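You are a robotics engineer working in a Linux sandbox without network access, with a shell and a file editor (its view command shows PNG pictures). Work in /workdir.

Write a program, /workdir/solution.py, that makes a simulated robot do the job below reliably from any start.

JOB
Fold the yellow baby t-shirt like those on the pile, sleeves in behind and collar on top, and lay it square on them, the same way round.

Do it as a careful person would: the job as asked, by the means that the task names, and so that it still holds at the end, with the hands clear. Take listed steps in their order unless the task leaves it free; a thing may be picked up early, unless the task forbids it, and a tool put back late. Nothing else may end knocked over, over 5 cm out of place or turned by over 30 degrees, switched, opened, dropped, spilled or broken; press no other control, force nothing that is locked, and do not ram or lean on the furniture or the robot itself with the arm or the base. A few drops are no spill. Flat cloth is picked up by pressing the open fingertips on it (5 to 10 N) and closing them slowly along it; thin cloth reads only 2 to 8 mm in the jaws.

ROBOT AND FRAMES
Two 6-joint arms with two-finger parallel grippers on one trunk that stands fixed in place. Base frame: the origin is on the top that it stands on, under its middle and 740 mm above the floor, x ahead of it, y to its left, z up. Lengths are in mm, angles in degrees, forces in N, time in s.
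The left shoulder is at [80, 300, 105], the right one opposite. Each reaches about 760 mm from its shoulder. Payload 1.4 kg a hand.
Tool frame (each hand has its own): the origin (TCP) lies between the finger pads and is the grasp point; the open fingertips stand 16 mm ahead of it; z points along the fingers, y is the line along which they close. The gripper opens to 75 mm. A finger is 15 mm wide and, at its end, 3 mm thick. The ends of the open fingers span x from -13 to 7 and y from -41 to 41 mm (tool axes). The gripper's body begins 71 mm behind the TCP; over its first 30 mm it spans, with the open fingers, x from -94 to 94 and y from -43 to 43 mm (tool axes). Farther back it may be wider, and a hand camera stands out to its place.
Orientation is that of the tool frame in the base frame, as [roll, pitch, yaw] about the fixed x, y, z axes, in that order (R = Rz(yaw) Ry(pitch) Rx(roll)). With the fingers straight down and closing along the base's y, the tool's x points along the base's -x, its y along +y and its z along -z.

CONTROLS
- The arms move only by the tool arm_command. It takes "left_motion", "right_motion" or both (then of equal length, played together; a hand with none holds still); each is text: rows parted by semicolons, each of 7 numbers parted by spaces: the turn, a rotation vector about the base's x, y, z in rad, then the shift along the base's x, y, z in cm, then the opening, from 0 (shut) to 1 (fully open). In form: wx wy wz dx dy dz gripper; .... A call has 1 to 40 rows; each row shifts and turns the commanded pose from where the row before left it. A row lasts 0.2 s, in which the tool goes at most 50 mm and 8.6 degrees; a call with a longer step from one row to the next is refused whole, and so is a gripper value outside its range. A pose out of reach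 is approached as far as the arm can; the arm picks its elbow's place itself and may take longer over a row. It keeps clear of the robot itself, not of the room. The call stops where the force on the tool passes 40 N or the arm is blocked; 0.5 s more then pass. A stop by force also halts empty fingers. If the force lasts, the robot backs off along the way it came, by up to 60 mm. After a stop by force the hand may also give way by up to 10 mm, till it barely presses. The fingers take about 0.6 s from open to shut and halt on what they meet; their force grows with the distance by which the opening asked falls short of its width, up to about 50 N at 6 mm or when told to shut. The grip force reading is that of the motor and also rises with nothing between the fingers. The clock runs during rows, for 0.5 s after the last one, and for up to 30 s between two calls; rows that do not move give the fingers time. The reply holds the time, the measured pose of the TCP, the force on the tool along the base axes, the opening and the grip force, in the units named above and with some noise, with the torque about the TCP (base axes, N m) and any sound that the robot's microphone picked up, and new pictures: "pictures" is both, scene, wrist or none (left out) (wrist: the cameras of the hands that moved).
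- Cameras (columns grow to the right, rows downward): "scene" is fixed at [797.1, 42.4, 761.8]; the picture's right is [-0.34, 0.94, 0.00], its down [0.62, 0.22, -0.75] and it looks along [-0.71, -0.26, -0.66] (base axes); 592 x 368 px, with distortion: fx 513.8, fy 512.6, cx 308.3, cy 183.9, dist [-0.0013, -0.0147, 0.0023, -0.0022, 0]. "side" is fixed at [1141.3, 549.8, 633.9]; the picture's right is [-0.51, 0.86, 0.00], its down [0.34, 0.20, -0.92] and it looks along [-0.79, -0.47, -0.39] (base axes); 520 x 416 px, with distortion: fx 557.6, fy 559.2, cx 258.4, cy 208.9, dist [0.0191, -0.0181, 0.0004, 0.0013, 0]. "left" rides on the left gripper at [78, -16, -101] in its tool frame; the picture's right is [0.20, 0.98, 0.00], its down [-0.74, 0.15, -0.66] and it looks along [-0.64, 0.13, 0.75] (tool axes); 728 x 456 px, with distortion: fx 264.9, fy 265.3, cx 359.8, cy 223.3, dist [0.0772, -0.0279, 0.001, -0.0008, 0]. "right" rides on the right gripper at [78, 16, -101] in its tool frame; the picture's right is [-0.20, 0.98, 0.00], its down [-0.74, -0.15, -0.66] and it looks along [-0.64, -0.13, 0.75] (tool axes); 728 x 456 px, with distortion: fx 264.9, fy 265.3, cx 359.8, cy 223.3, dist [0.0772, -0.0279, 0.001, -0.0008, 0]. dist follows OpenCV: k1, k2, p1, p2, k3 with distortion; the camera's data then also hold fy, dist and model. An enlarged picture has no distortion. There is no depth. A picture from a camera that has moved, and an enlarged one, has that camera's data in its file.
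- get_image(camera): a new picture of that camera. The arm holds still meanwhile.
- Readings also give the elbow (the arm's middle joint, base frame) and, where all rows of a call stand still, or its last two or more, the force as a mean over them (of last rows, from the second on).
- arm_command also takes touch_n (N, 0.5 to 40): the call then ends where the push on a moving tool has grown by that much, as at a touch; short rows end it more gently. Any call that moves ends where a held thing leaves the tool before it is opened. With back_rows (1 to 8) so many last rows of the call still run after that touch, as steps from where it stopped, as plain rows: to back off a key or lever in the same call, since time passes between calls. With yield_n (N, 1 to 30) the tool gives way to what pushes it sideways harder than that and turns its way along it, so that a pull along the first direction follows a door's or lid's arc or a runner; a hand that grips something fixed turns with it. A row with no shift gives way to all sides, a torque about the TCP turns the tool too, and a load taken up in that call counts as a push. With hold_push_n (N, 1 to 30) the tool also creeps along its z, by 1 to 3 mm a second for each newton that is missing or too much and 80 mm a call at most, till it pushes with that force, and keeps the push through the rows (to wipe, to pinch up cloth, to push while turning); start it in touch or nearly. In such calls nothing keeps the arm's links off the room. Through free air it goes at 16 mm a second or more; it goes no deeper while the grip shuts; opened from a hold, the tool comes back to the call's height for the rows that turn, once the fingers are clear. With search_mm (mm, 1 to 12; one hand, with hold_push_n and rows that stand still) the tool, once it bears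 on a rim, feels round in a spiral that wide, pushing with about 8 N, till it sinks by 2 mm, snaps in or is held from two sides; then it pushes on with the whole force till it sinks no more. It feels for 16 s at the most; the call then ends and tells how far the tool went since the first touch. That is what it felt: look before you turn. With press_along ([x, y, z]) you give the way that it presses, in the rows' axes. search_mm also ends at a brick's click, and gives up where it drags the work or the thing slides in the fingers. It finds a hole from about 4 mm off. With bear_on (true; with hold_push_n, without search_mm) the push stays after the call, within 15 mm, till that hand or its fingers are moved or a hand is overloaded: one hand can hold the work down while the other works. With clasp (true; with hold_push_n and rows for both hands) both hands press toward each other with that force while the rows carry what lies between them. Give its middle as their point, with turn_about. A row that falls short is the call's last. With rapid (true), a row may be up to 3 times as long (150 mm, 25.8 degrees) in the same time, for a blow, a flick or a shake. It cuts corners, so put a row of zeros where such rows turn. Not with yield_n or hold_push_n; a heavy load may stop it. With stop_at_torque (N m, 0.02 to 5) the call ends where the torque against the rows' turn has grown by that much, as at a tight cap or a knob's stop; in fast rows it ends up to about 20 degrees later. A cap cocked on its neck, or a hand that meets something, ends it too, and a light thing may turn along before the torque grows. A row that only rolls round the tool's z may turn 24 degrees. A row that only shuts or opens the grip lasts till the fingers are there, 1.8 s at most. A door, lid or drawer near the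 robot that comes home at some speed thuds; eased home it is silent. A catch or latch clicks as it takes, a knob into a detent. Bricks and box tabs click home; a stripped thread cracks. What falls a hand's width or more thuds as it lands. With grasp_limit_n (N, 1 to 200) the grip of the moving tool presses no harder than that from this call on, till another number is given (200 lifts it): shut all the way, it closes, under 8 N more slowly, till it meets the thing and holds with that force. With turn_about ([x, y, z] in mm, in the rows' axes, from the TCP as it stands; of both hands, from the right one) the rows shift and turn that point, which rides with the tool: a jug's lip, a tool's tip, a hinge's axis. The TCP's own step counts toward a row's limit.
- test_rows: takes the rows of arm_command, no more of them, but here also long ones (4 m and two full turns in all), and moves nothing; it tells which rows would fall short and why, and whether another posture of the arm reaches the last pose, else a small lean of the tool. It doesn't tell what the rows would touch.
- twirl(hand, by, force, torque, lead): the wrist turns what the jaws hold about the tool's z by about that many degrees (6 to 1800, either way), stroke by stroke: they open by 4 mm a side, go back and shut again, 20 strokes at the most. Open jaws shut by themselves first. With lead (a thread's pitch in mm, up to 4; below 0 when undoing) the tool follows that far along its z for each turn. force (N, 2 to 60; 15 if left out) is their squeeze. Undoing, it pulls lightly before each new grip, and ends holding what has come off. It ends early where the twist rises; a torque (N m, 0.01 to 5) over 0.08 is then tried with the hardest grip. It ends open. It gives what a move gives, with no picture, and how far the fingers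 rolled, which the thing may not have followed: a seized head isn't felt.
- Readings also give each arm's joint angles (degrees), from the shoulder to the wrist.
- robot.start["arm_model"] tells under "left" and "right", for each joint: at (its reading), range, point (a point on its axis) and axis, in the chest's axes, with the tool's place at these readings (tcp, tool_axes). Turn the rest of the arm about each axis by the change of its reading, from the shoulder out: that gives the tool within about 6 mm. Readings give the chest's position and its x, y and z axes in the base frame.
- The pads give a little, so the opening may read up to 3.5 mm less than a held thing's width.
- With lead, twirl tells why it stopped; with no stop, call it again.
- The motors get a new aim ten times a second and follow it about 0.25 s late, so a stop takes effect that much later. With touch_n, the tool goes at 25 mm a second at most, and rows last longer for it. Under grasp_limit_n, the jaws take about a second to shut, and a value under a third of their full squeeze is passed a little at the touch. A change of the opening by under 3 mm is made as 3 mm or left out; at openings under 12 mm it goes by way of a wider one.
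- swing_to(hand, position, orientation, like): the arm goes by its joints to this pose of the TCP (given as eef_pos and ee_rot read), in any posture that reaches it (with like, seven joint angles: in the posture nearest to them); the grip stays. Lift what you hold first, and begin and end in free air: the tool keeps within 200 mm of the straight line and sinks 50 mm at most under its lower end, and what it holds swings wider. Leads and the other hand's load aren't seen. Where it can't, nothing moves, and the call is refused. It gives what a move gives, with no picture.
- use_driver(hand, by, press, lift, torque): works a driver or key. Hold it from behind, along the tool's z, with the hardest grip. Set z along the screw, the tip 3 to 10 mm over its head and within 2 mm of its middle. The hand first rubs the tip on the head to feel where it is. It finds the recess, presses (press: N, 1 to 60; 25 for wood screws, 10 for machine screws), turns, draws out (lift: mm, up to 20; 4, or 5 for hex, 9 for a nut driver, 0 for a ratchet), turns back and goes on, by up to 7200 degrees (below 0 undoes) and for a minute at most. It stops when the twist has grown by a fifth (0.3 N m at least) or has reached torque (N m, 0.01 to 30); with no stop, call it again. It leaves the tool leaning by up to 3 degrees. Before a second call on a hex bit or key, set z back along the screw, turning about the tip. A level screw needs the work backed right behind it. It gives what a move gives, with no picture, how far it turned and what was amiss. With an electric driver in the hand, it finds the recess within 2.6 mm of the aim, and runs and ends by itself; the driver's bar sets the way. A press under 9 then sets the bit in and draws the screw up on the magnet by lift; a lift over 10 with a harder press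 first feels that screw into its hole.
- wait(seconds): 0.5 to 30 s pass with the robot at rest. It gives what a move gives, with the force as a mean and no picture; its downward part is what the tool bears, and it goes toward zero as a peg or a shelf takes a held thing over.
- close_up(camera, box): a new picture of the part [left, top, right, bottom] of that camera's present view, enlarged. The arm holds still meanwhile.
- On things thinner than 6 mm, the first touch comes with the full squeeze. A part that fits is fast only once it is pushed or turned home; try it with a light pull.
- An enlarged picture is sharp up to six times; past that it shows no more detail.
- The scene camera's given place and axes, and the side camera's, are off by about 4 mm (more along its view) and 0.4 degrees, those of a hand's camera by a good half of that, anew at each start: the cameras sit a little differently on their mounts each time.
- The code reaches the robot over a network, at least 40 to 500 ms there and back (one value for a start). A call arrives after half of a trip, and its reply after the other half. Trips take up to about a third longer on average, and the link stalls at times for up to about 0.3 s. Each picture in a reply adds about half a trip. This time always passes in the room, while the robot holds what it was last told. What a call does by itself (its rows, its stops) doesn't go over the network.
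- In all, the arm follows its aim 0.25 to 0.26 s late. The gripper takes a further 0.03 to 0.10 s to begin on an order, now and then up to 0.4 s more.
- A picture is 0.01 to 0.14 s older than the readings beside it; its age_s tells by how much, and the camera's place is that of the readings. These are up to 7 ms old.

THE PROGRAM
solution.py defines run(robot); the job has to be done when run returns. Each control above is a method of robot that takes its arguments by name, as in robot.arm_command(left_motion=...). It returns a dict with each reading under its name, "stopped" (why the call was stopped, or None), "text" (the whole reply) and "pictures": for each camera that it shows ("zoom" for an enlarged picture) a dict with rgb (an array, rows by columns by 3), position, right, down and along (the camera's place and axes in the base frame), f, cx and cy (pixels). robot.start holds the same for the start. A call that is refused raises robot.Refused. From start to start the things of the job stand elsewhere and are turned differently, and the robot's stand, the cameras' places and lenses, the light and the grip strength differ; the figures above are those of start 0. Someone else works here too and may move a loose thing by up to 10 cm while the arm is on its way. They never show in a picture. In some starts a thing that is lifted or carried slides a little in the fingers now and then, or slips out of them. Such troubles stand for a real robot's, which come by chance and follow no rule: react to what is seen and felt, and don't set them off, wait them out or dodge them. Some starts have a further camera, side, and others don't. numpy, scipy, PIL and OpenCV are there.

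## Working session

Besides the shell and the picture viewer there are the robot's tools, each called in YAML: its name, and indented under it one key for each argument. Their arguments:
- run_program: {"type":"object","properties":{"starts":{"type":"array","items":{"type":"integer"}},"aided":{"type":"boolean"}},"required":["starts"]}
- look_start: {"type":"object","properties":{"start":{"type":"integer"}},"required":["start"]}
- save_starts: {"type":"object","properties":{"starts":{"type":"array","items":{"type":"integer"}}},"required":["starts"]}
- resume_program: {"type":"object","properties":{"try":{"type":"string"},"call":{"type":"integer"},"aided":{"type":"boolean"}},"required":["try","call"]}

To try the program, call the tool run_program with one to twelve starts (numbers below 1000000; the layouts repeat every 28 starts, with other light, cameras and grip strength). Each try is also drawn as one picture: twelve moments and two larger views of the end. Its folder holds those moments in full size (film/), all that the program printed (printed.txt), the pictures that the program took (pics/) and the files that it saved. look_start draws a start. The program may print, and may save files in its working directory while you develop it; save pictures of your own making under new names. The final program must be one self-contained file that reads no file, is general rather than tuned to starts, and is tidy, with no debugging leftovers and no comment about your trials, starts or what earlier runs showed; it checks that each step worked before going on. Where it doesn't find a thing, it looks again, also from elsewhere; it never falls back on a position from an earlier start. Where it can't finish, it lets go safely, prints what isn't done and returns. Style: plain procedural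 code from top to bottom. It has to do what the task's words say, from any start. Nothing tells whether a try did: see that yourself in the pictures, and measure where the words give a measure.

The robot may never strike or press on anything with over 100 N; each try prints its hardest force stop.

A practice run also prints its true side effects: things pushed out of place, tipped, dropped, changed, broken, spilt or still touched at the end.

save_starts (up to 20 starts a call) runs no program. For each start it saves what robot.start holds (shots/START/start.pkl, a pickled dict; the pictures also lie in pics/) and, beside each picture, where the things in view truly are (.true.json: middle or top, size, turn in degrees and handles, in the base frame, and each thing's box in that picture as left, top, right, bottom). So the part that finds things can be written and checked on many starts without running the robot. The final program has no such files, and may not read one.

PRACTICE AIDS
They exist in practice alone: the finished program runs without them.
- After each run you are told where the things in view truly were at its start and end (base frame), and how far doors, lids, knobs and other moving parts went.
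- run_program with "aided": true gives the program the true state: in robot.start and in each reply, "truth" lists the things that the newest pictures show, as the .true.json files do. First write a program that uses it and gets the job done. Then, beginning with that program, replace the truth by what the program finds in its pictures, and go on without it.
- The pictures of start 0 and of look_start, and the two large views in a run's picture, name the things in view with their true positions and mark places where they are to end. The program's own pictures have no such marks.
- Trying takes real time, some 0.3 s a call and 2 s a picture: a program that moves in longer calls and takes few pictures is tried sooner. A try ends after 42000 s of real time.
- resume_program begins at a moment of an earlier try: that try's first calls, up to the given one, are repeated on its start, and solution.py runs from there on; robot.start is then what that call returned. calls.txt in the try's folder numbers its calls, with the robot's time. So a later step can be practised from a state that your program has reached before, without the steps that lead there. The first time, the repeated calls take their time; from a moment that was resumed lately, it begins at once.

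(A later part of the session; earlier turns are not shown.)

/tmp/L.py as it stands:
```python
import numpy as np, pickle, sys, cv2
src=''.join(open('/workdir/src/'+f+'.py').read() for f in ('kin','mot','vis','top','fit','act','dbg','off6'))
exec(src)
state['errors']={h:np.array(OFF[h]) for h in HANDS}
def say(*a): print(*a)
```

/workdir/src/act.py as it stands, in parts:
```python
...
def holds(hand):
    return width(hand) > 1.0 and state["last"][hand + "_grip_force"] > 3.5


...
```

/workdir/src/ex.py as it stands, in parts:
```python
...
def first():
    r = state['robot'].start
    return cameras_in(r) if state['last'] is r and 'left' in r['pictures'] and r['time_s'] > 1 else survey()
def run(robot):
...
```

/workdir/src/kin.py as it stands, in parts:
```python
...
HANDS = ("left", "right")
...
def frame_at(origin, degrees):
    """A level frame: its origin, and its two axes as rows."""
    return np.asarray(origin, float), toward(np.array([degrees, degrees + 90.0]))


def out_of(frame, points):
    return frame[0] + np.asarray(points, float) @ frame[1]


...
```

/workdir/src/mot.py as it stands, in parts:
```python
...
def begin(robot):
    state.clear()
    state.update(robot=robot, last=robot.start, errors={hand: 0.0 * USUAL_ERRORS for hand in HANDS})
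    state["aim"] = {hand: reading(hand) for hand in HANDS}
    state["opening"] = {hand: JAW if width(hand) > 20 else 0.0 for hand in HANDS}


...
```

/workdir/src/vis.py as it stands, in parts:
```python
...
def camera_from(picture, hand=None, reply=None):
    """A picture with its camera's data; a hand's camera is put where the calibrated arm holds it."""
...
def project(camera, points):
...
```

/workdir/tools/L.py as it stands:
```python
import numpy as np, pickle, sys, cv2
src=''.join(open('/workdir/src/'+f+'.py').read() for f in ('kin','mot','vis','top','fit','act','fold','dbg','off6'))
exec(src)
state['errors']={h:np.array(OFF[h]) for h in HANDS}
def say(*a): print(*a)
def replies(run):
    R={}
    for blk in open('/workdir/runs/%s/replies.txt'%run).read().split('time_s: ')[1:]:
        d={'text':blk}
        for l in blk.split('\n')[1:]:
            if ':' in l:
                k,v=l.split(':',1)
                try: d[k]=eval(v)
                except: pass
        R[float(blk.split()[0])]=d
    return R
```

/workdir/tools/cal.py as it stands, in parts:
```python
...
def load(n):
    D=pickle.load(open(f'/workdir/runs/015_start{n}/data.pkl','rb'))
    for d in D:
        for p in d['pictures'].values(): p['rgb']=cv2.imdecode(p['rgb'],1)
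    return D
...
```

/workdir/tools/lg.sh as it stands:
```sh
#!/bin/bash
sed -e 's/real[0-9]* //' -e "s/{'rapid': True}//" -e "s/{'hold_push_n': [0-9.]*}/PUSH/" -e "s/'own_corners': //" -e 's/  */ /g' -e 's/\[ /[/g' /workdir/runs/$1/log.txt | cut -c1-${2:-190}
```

View /workdir/view/a.png

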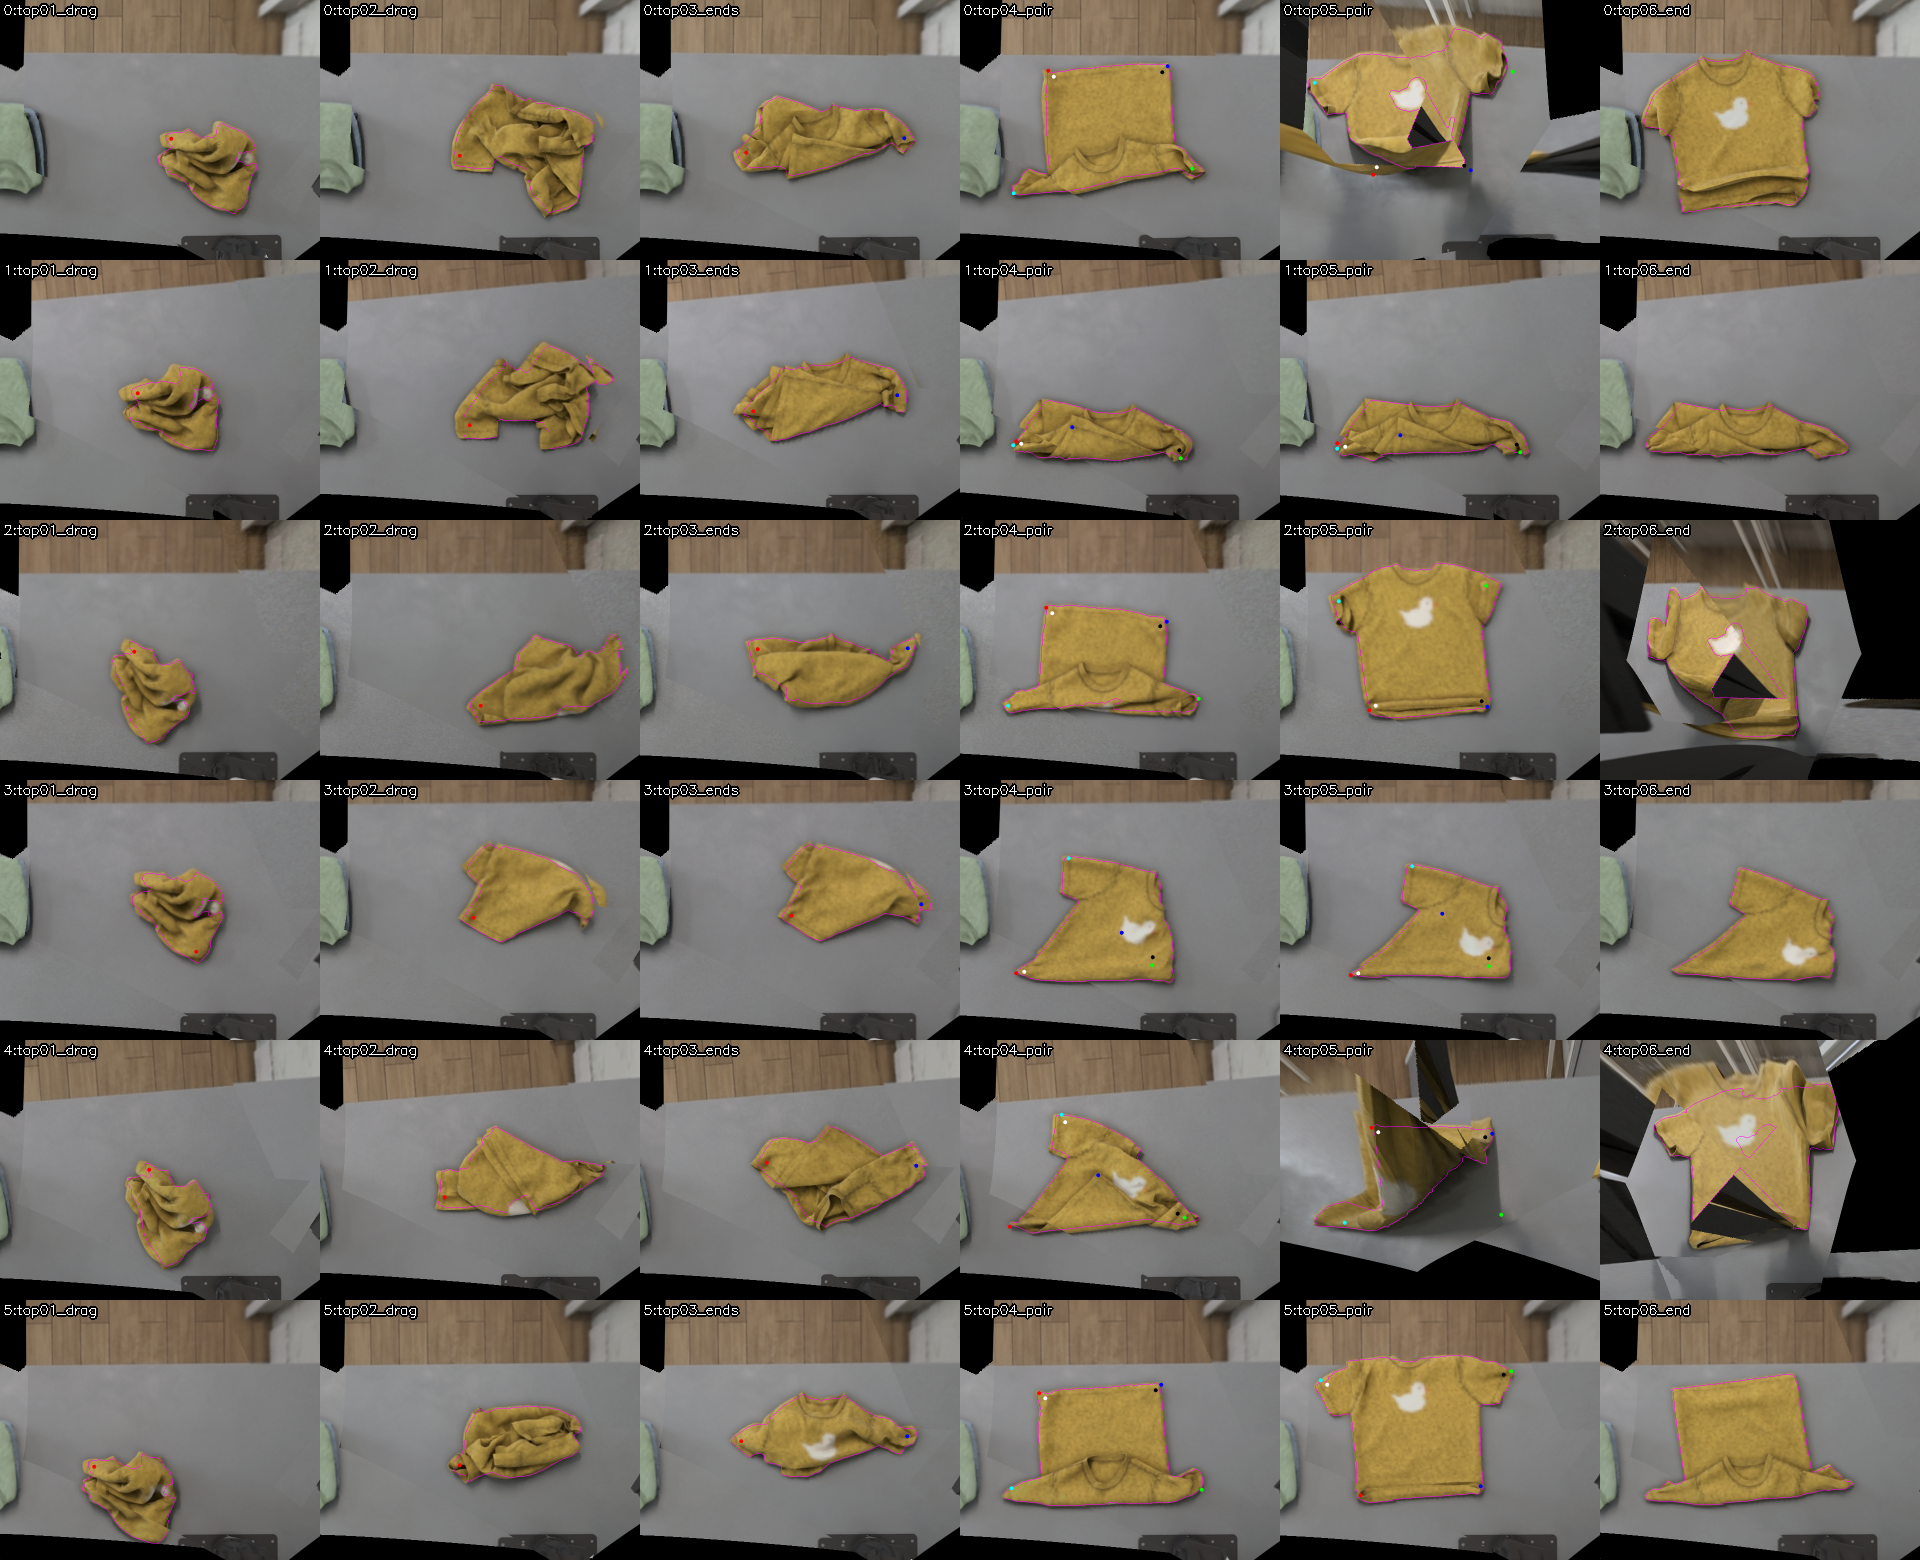

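View /workdir/view/b.png

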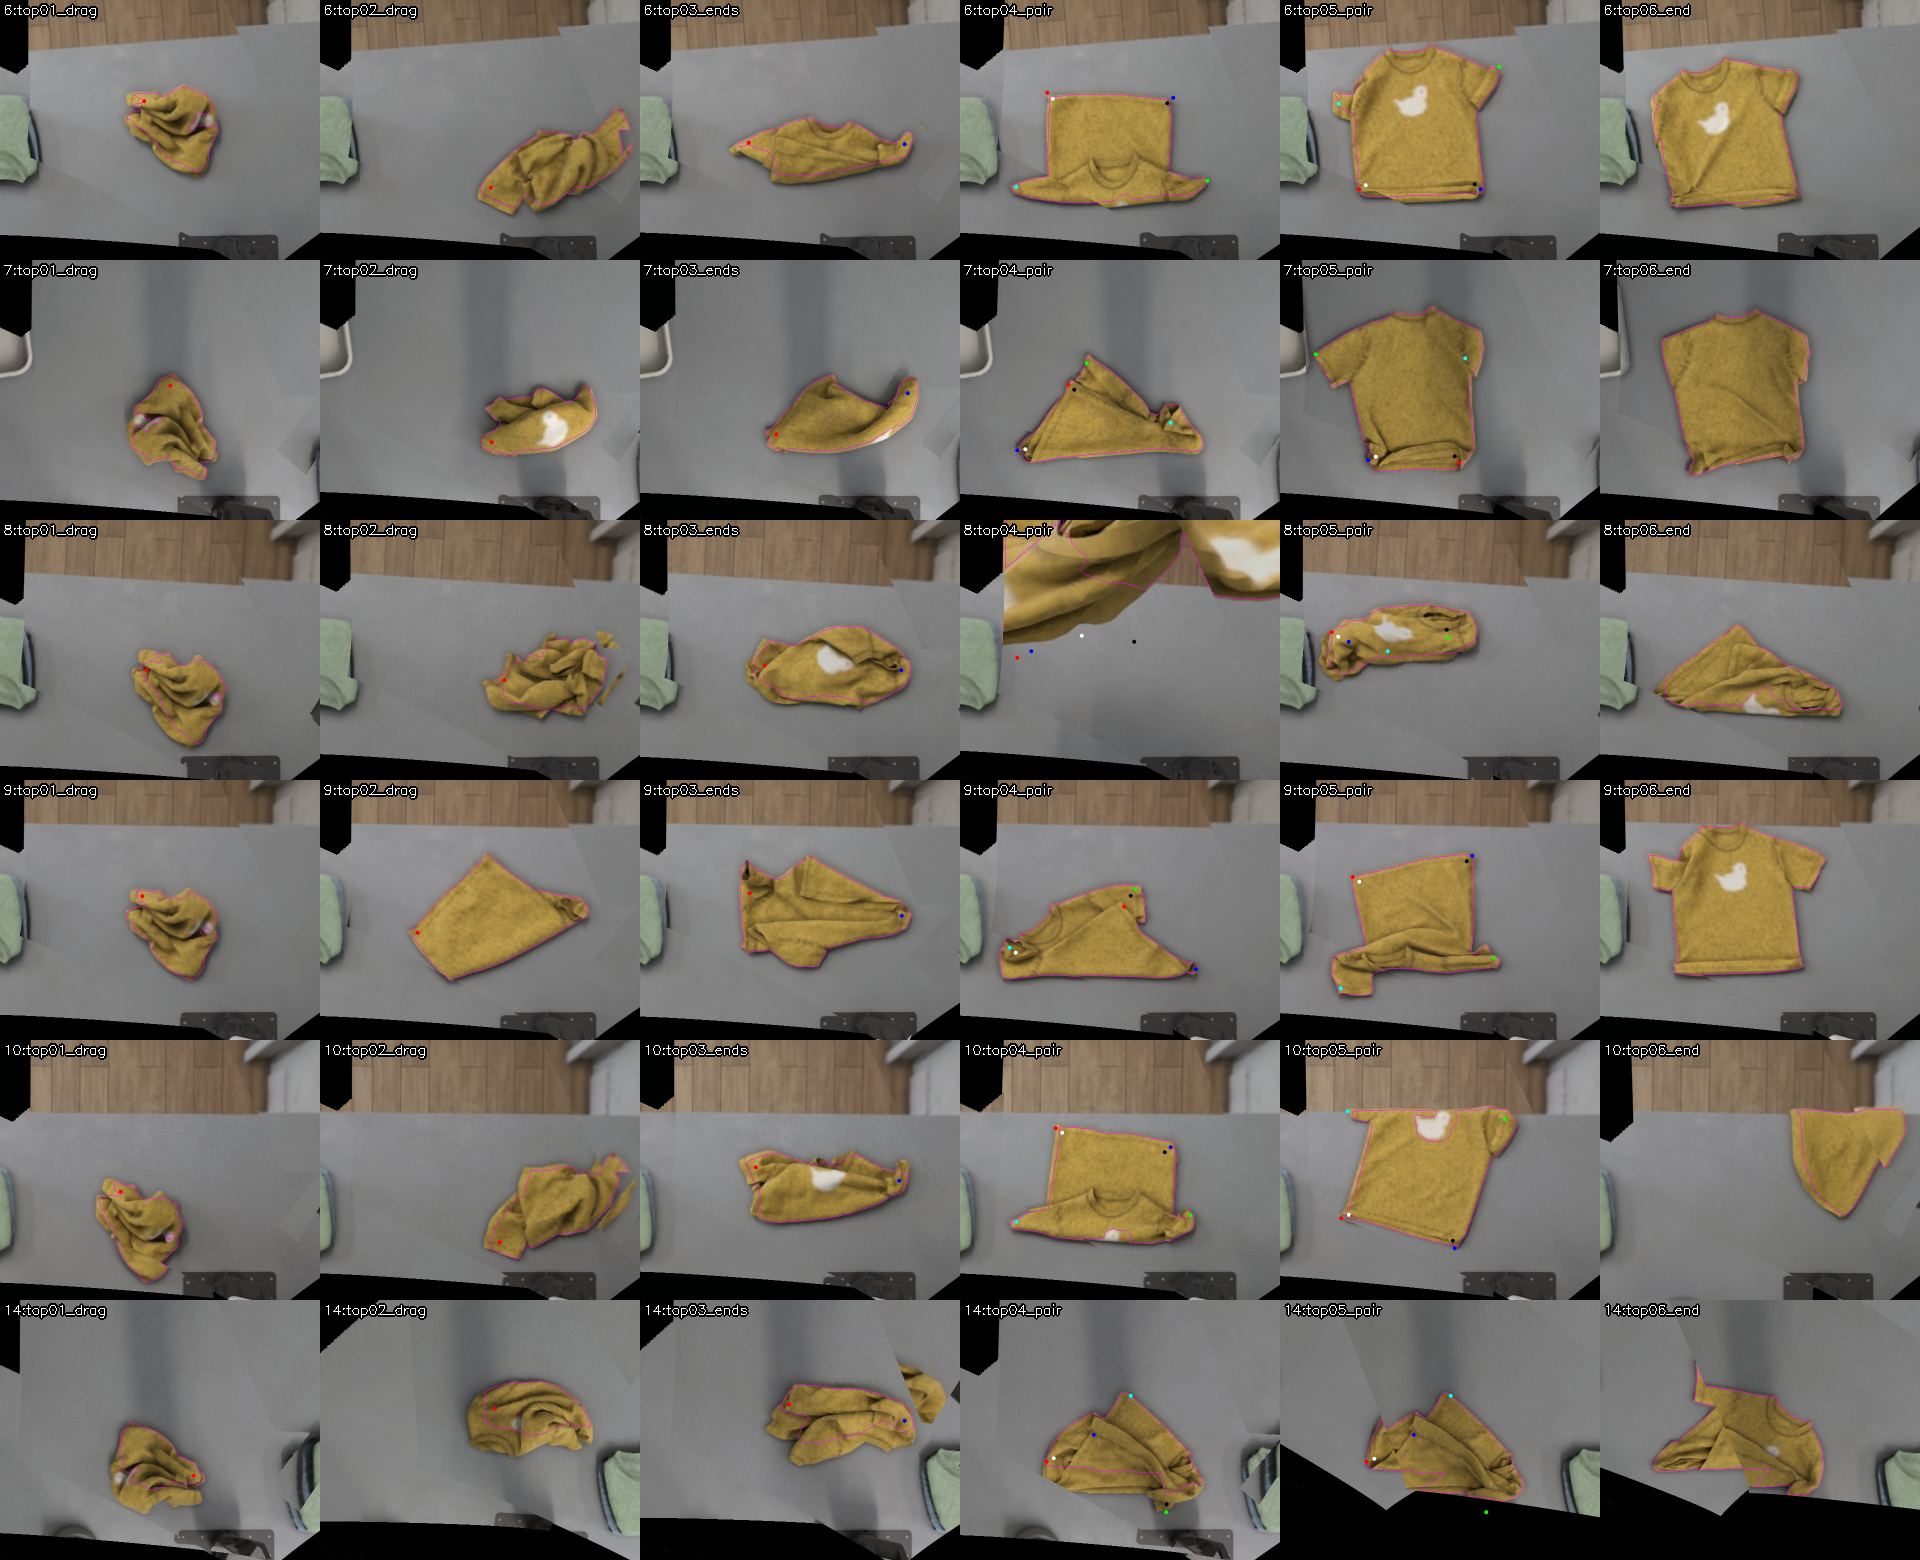

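```bash
cd /workdir
python3 - <<'EOF'
exec(open('/workdir/tools/L.py').read())
for s in (0,1,2,3,4,5,6,7,8,9,10,14):
    R=replies('008_start%d'%s)
    for h in HANDS:
        w=[(d[h+'_width'],int(d[h+'_grip_force'])) for d in R.values() if d[h+'_width']<15]
        print(s,h[0],' '.join('%.1f/%d'%x for x in w[::2]))
EOF
grep -h -B2 "^span" runs/008_start*/log.txt | sed 's/real[0-9]* //; s/  */ /g' | cut -c1-150 | head -40
```

```text
0 l 0.0/37 0.0/37 0.0/37 0.0/36 3.8/50 3.8/50 4.9/10 4.2/6 2.4/50 4.5/49 4.2/50
0 r 0.0/38 0.0/38 0.0/38 8.0/28 7.3/25 5.2/6 3.1/50 3.8/50 3.8/49 4.5/10 4.5/9 1.8/50 5.9/9 5.9/9
1 l 0.0/38 0.0/39 0.0/38 0.0/35 6.2/8 5.6/6 0.0/38 4.8/6 4.8/5 5.6/5 3.4/50 0.0/35
1 r 0.0/39 0.0/38 0.0/38 7.0/10 6.0/5 5.0/5 3.2/49 7.0/13 6.8/12 0.0/38 6.0/5 6.0/5 4.8/50 4.4/50 0.0/38
2 l 0.0/41 0.0/42 0.0/42 0.0/42 3.2/54 3.1/55 0.0/42 2.7/54 2.6/54 5.3/10 4.9/7 2.9/55
2 r 0.0/42 0.0/42 0.0/42 7.4/15 6.5/10 6.2/9 5.9/6 7.2/11 3.6/55 0.0/41 2.9/54 2.9/54 3.6/54 3.6/54 0.0/40
3 l 0.0/38 0.0/38 0.0/38 0.0/41 3.1/53 2.9/53 0.0/40 2.1/53 2.1/53 4.2/6 2.5/53 0.0/38
3 r 0.0/38 0.0/38 0.0/38 6.9/24 6.7/23 0.0/41 0.0/38 4.2/53 4.2/54 7.6/52 7.3/50 0.0/41 9.0/54 8.8/53
4 l 0.0/45 0.0/46 0.0/45 0.0/40 3.8/14 3.5/13 3.5/12 1.5/60 1.5/60 1.5/60 14.0/0 2.0/59 2.0/59
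4 r 0.0/46 0.0/45 0.0/45 5.2/59 4.5/60 0.0/45 3.8/59 3.8/60 6.8/7 4.2/59 4.2/59 5.0/60 4.8/60 4.8/60 14.8/0 4.0/19 4.0/19
5 l 0.0/42 0.0/42 0.0/42 0.0/40 3.4/54 3.4/54 3.4/54 3.2/55 3.2/55 3.2/55 4.0/54 4.0/54 4.0/55
5 r 0.0/35 0.0/35 0.0/35 2.5/54 2.3/55 0.0/42 3.2/54 3.2/55 5.8/12 5.6/9 5.6/9 5.8/6 3.2/54 3.2/54 5.6/8 5.0/6 5.0/5
6 l 0.0/40 0.0/39 0.0/38 0.0/39 4.2/14 4.2/13 0.0/38 3.4/50 3.4/50 0.0/38 4.5/51 4.5/50 0.0/36
6 r 0.0/39 0.0/39 0.0/39 9.6/50 9.4/50 0.0/39 3.4/50 3.4/51 4.5/32 4.5/33 0.0/38 2.7/50 2.7/51 0.0/39 2.2/50 2.2/50 0.0/25
7 l 0.0/39 0.0/39 0.0/39 0.0/41 4.3/54 4.3/54 0.0/38 6.4/6 4.1/53 0.0/35 3.6/53 3.6/53 0.0/42
7 r 0.0/38 0.0/38 0.0/39 7.7/24 7.6/23 0.0/41 7.4/7 7.2/7 6.8/20 6.8/19 0.0/37 4.4/6 4.3/6 0.0/36 6.1/7 6.1/8 0.0/37
8 l 0.0/38 0.0/39 0.0/39 0.0/40 14.8/0 3.7/13 1.5/53 8.1/49 7.4/46 4.4/8 4.1/5 0.0/40
8 r 0.0/39 0.0/39 0.0/38 8.9/53 6.7/44 2.6/53 2.6/53 13.3/3 5.2/52 3.7/52 6.3/14 6.3/13 8.1/22 7.4/19 0.0/40
9 l 0.0/40 0.0/39 0.0/39 0.0/40 5.0/15 4.6/14 0.0/42 4.3/53 4.2/54 3.1/53 3.1/53 0.0/42
9 r 0.0/39 0.0/39 0.0/39 2.2/53 2.2/53 4.0/7 3.8/6 6.1/6 3.9/53 0.0/36 4.0/19 4.0/18 4.2/10 3.9/9 0.0/41
10 l 0.0/36 0.0/36 0.0/35 0.0/38 3.6/49 3.6/49 0.0/35 1.7/49 1.7/49 0.0/37 0.0/38 0.0/38
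10 r 0.0/35 0.0/36 0.0/36 8.1/47 7.6/44 5.3/6 5.0/5 6.4/9 6.2/8 0.0/38 5.6/7 5.6/7 3.9/5 2.8/50 0.0/38
14 l 0.0/38 0.0/39 0.0/39 0.0/40 1.2/53 0.9/53 0.0/36 0.0/38 0.0/39 4.6/9 4.6/9 0.0/40
14 r 0.0/39 0.0/39 0.0/39 7.5/22 6.4/15 5.5/8 5.2/6 6.7/20 6.4/18 0.0/40 0.0/36 0.0/36 4.3/11 4.3/10 0.0/30
 t77.3 n9 l [378 35 360] err[-1 -2 -2] F[-1 2 -3] w3.8 | r [ 370 -272 370] err[-6 -3 -5] F[-2 0 -3] w3.8 {'rapid': True} 
 t80.4 n8 l [378 70 362] err[0 0 0] F[-3 1 -4] w3.8 | r [ 372 -304 372] err[0 0 0] F[2 0 4] w3.8 {'touch_n': 6.0} stopped in row 7 (left hand): the fo
span 374.5074198018862
--
 t109.5 n8 l [376 -11 355] err[-3 2 -6] F[ 0 0 -2] w4.2 | r [ 375 -224 373] err[-3 -3 -6] F[-1 -1 -2] w4.5 {'rapid': True} 
 t112.3 n14 l [380 17 363] err[0 0 0] F[-2 1 -4] w4.2 | r [ 382 -254 377] err[0 0 0] F[-1 1 -2] w4.5 {'touch_n': 6.0} stopped in row 6 (left hand): th
span 271.40927467254033
--
 t137.2 n11 l [229 -34 70] err[0 0 0] F[ 1 -1 -1] w4.5 | r [ 236 -208 66] err[0 0 0] F[ 2 1 -1] w5.9 {'rapid': True} 
 t142.5 n40 l [273 -24 156] err[0 0 0] F[ 1 -2 1] w4.5 | r [ 278 -225 153] err[0 0 0] F[0 1 2] w5.9 {'touch_n': 6.0} stopped in row 14 (right hand): t
span 201.4447717489381
--
 t96.3 n9 l [380 20 370] err[ 4 -3 -9] F[-1 1 -3] w5.6 | r [ 374 -257 370] err[-6 -5 -2] F[-1 1 -1] w6.8 {'rapid': True} 
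 t98.6 n10 l [380 35 376] err[0 0 0] F[-1 1 -4] w5.6 | r [ 373 -269 371] err[0 0 0] F[2 0 3] w6.8 {'touch_n': 6.0} stopped in row 4 (left hand): the f
span 307.69622706419915
--
 t129.6 n9 l [374 37 374] err[-2 0 -4] F[-1 1 -3] w4.8 | r [ 374 -260 364] err[-5 6 -3] F[ 0 2 -2] w6.0 {'rapid': True} 
 t132.8 n8 l [379 69 376] err[0 0 0] F[-2 1 -4] w4.8 | r [ 372 -301 365] err[0 0 0] F[-2 0 -3] w6.0 {'touch_n': 6.0} stopped in row 7 (left hand): the
span 374.24953943297265
--
 t168.9 n9 l [377 49 376] err[ 1 -2 -2] F[ 0 2 -2] w3.2 | r [ 369 -281 365] err[-12 -2 -6] F[ 0 -1 2] w4.4 {'rapid': True} 
 t172.2 n6 l [379 77 376] err[0 0 0] F[-2 0 -4] w3.4 | r [ 369 -315 369] err[0 0 0] F[1 1 2] w4.4 {'touch_n': 6.0} stopped in row 6 (left hand): the f
span 396.6628423420781
--
 t93.7 n9 l [369 22 374] err[-7 -1 -4] F[-1 1 -1] w3.6 | r [ 380 -251 363] err[-1 1 -5] F[-1 0 -2] w6.2 {'rapid': True} 
 t96.2 n10 l [376 49 378] err[0 0 0] F[-1 0 -1] w3.6 | r [ 383 -279 369] err[0 0 0] F[-2 2 -4] w6.2 {'touch_n': 6.0} stopped in row 6 (left hand): the
span 331.1907733159535
--
 t127.5 n8 l [374 -16 372] err[-1 0 -7] F[ 1 -3 4] w1.7 | r [ 376 -213 362] err[-4 -2 -3] F[-1 -1 -2] w5.6 {'rapid': True} 
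 t130.8 n15 l [377 18 382] err[0 0 0] F[-2 0 -4] w1.7 | r [ 384 -252 364] err[0 0 0] F[ 0 2 -1] w5.6 {'touch_n': 6.0} stopped in row 8 (left hand): th
span 273.82945813399255
--
 t159.1 n9 l [379 -16 396] err[ 3 -3 17] F[ 2 -3 4] w0.0 | r [ 381 -220 366] err[ 1 -5 1] F[-2 0 -5] w2.8 {'rapid': True} 
 t164.4 n15 l [381 91 398] err[ 5 -8 22] F[0 0 1] w0.0 | r [ 379 -332 363] err[-2 -4 -3] F[1 2 2] w2.8 {'touch_n': 6.0} 
span 427.41664035067816
--
 t83.5 n10 l [369 -9 322] err[-11 -1 -7] F[0 0 1] w0.9 | r [ 380 -230 352] err[-1 -4 -7] F[-1 0 -2] w6.4 {'rapid': True} 
 t86.8 n14 l [367 46 326] err[0 0 0] F[-3 2 -4] w0.9 | r [ 381 -278 354] err[0 0 0] F[-2 0 -3] w6.4 {'touch_n': 6.0} stopped in row 9 (left hand): the
span 326.80360167075406
--
```

```bash
cd /workdir; python3 - <<'EOF'
exec(open('/workdir/tools/L.py').read())
import glob,json
T=[]
for s in (7,14,19,23,10,12):
    st=pickle.load(open('shots/%d/start.pkl'%s,'rb'))
    class R: start=st
    begin(R)
    c=camera_from(st['pictures']['scene'])
    g=np.stack([*np.meshgrid(np.arange(900,-200,-2.5),np.arange(600,-900,-2.5),indexing='ij')],-1); g=np.dstack([g,0*g[...,0]])
    im=cv2.remap(c['rgb'],project(c,g).astype(np.float32),None,cv2.INTER_LINEAR)[:,:,::-1].copy()
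    for x in range(-100,900,100): cv2.line(im,(0,int((900-x)/2.5)),(600,int((900-x)/2.5)),(255,0,0) if x%500==0 else (200,200,120),1); cv2.putText(im,str(x),(0,int((900-x)/2.5)),0,0.4,(0,0,255))
    for y in (-500,0,500): cv2.line(im,(int((600-y)/2.5),0),(int((600-y)/2.5),440),(255,0,0),1)
    cv2.putText(im,str(s),(560,20),0,0.6,(0,255,0)); T.append(im)
cv2.imwrite('view/a.png',np.vstack([np.hstack(T[:3]),np.hstack(T[3:])]))
EOF
```

```text
(no output)
```

View /workdir/view/a.png

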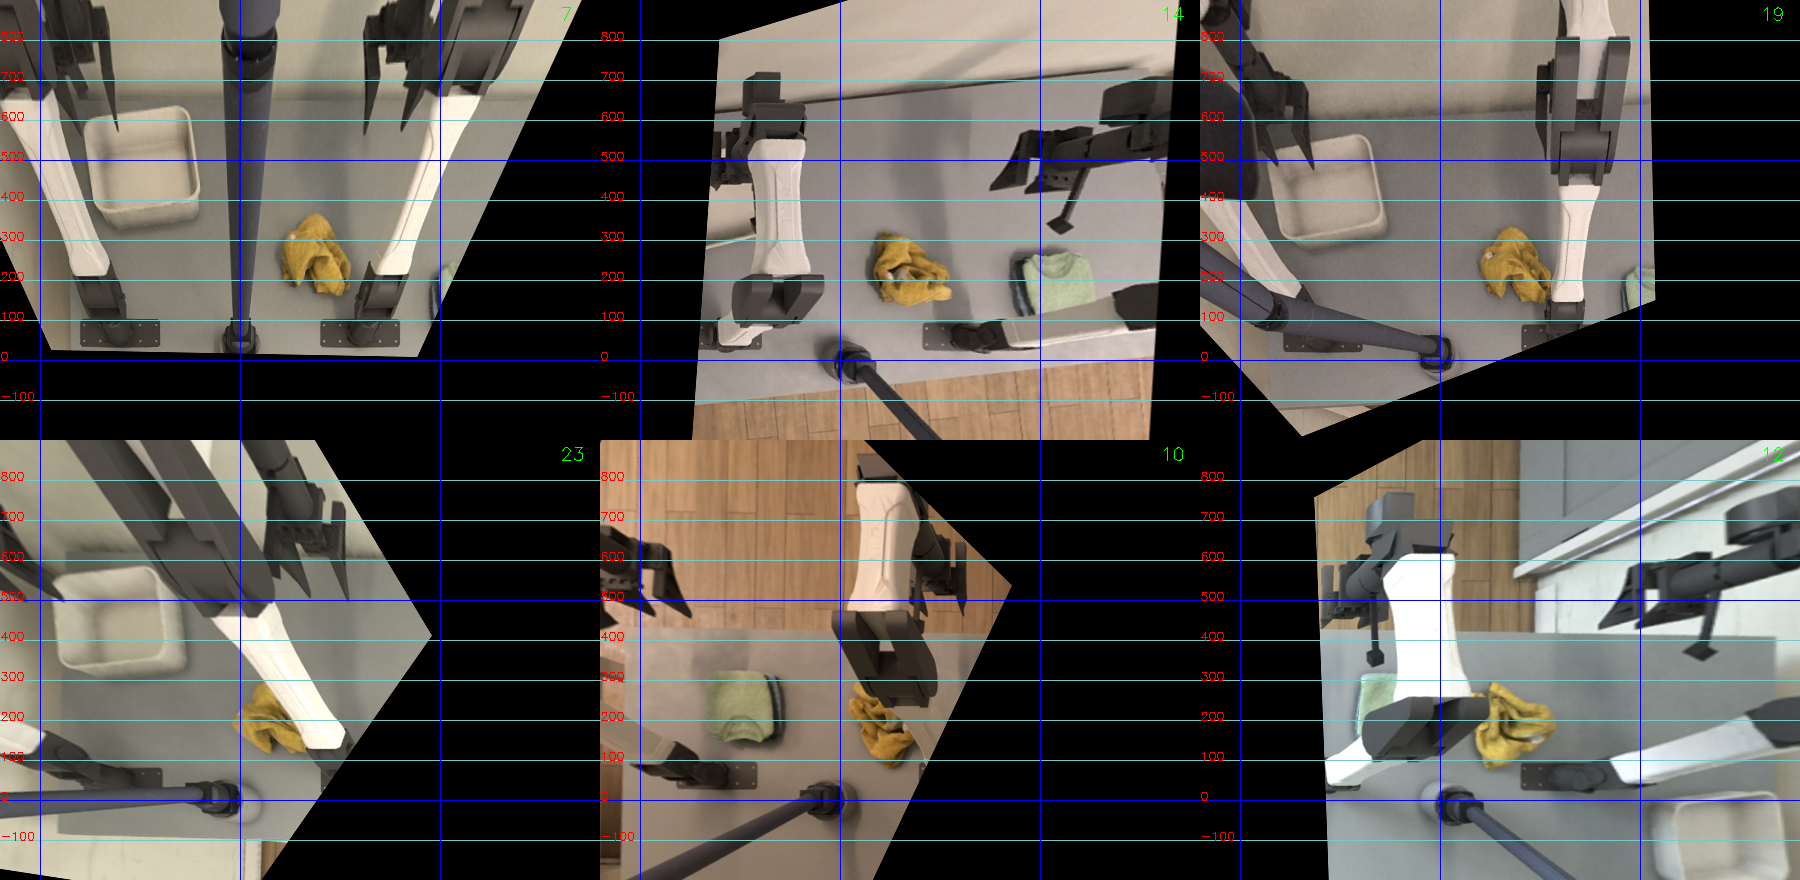

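```bash
cd /workdir; python3 - <<'EOF'
exec(open('/workdir/tools/L.py').read())
import json,glob
T=[]
def crop(c,P,yaw):
    f=frame_at(P,yaw+90); g=np.stack(np.meshgrid(np.arange(130,-130,-.65),np.arange(130,-130,-.65),indexing='ij'),-1); g=np.dstack([out_of(f,g),0*g[...,0]+40])
    im=cv2.remap(c['rgb'],project(c,g).astype(np.float32),None,cv2.INTER_CUBIC)[:,:,::-1].copy()
    cv2.rectangle(im,(int(200-81.5/.65),int(200-89/.65)),(int(200+81.5/.65),int(200+89/.65)),(0,0,255),1); return im
for r,P,yaw in (('046_start6/top01_u.pkl',(275,166),95),('045_start6/top01_tuck.pkl',(291,194),92)):
    D=pickle.load(open('runs/'+r,'rb'))
    for c in D['cameras']: T.append(crop(c,P,yaw))
for s in (10,14,3,2):
    st=pickle.load(open('shots/%d/start.pkl'%s,'rb'))
    class R: start=st
    begin(R); p=[x for x in json.load(open('tools/piles.json')) if x[0]==s][0]
    T.append(crop(camera_from(st['pictures']['scene']) if s>3 else camera_from(st['pictures']['left'],'left'),p[1:3],p[3]))
cv2.imwrite('view/a.png',np.vstack([np.hstack(T[:4]),np.hstack(T[4:])]))
EOF
ls runs/015_start7 runs/010_start0 runs/007_start7 runs/009_start0; cat tools/cal.py
```

```text
runs/007_start7:
calls.txt
data.pkl
film.png
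log.txt
printed.txt
replies.txt
solution.py

runs/009_start0:
calls.txt
film.png
log.txt
printed.txt
probe.pkl
replies.txt
solution.py

runs/010_start0:
calls.txt
film.png
log.txt
printed.txt
probe.pkl
replies.txt
solution.py

runs/015_start7:
calls.txt
data.pkl
film
film.png
log.txt
pics
printed.txt
replies.txt
solution.py
import numpy as np, pickle, cv2, sys
G={}; exec(''.join(open('/workdir/src/%s.py'%n).read() for n in 'kin mot vis top fit act'.split()),G); globals().update(G)
G['say']=lambda *a:None
np.set_printoptions(precision=2,suppress=True,linewidth=200)
def load(n):
    D=pickle.load(open(f'/workdir/runs/015_start{n}/data.pkl','rb'))
    for d in D:
        for p in d['pictures'].values(): p['rgb']=cv2.imdecode(p['rgb'],1)
    return D
def patch(c,cx,cy,w,h,z,k=2):
    xs=cx+(h/2-np.arange(h*k)/k); ys=cy+(w/2-np.arange(w*k)/k)
    g=np.stack([*np.meshgrid(xs,ys,indexing='ij'),np.full((h*k,w*k),z)],-1)
    return cv2.remap(c['rgb'],project(c,g).astype(np.float32),None,cv2.INTER_LINEAR)
def zero(): state['errors']={h:0*USUAL_ERRORS for h in HANDS}
```

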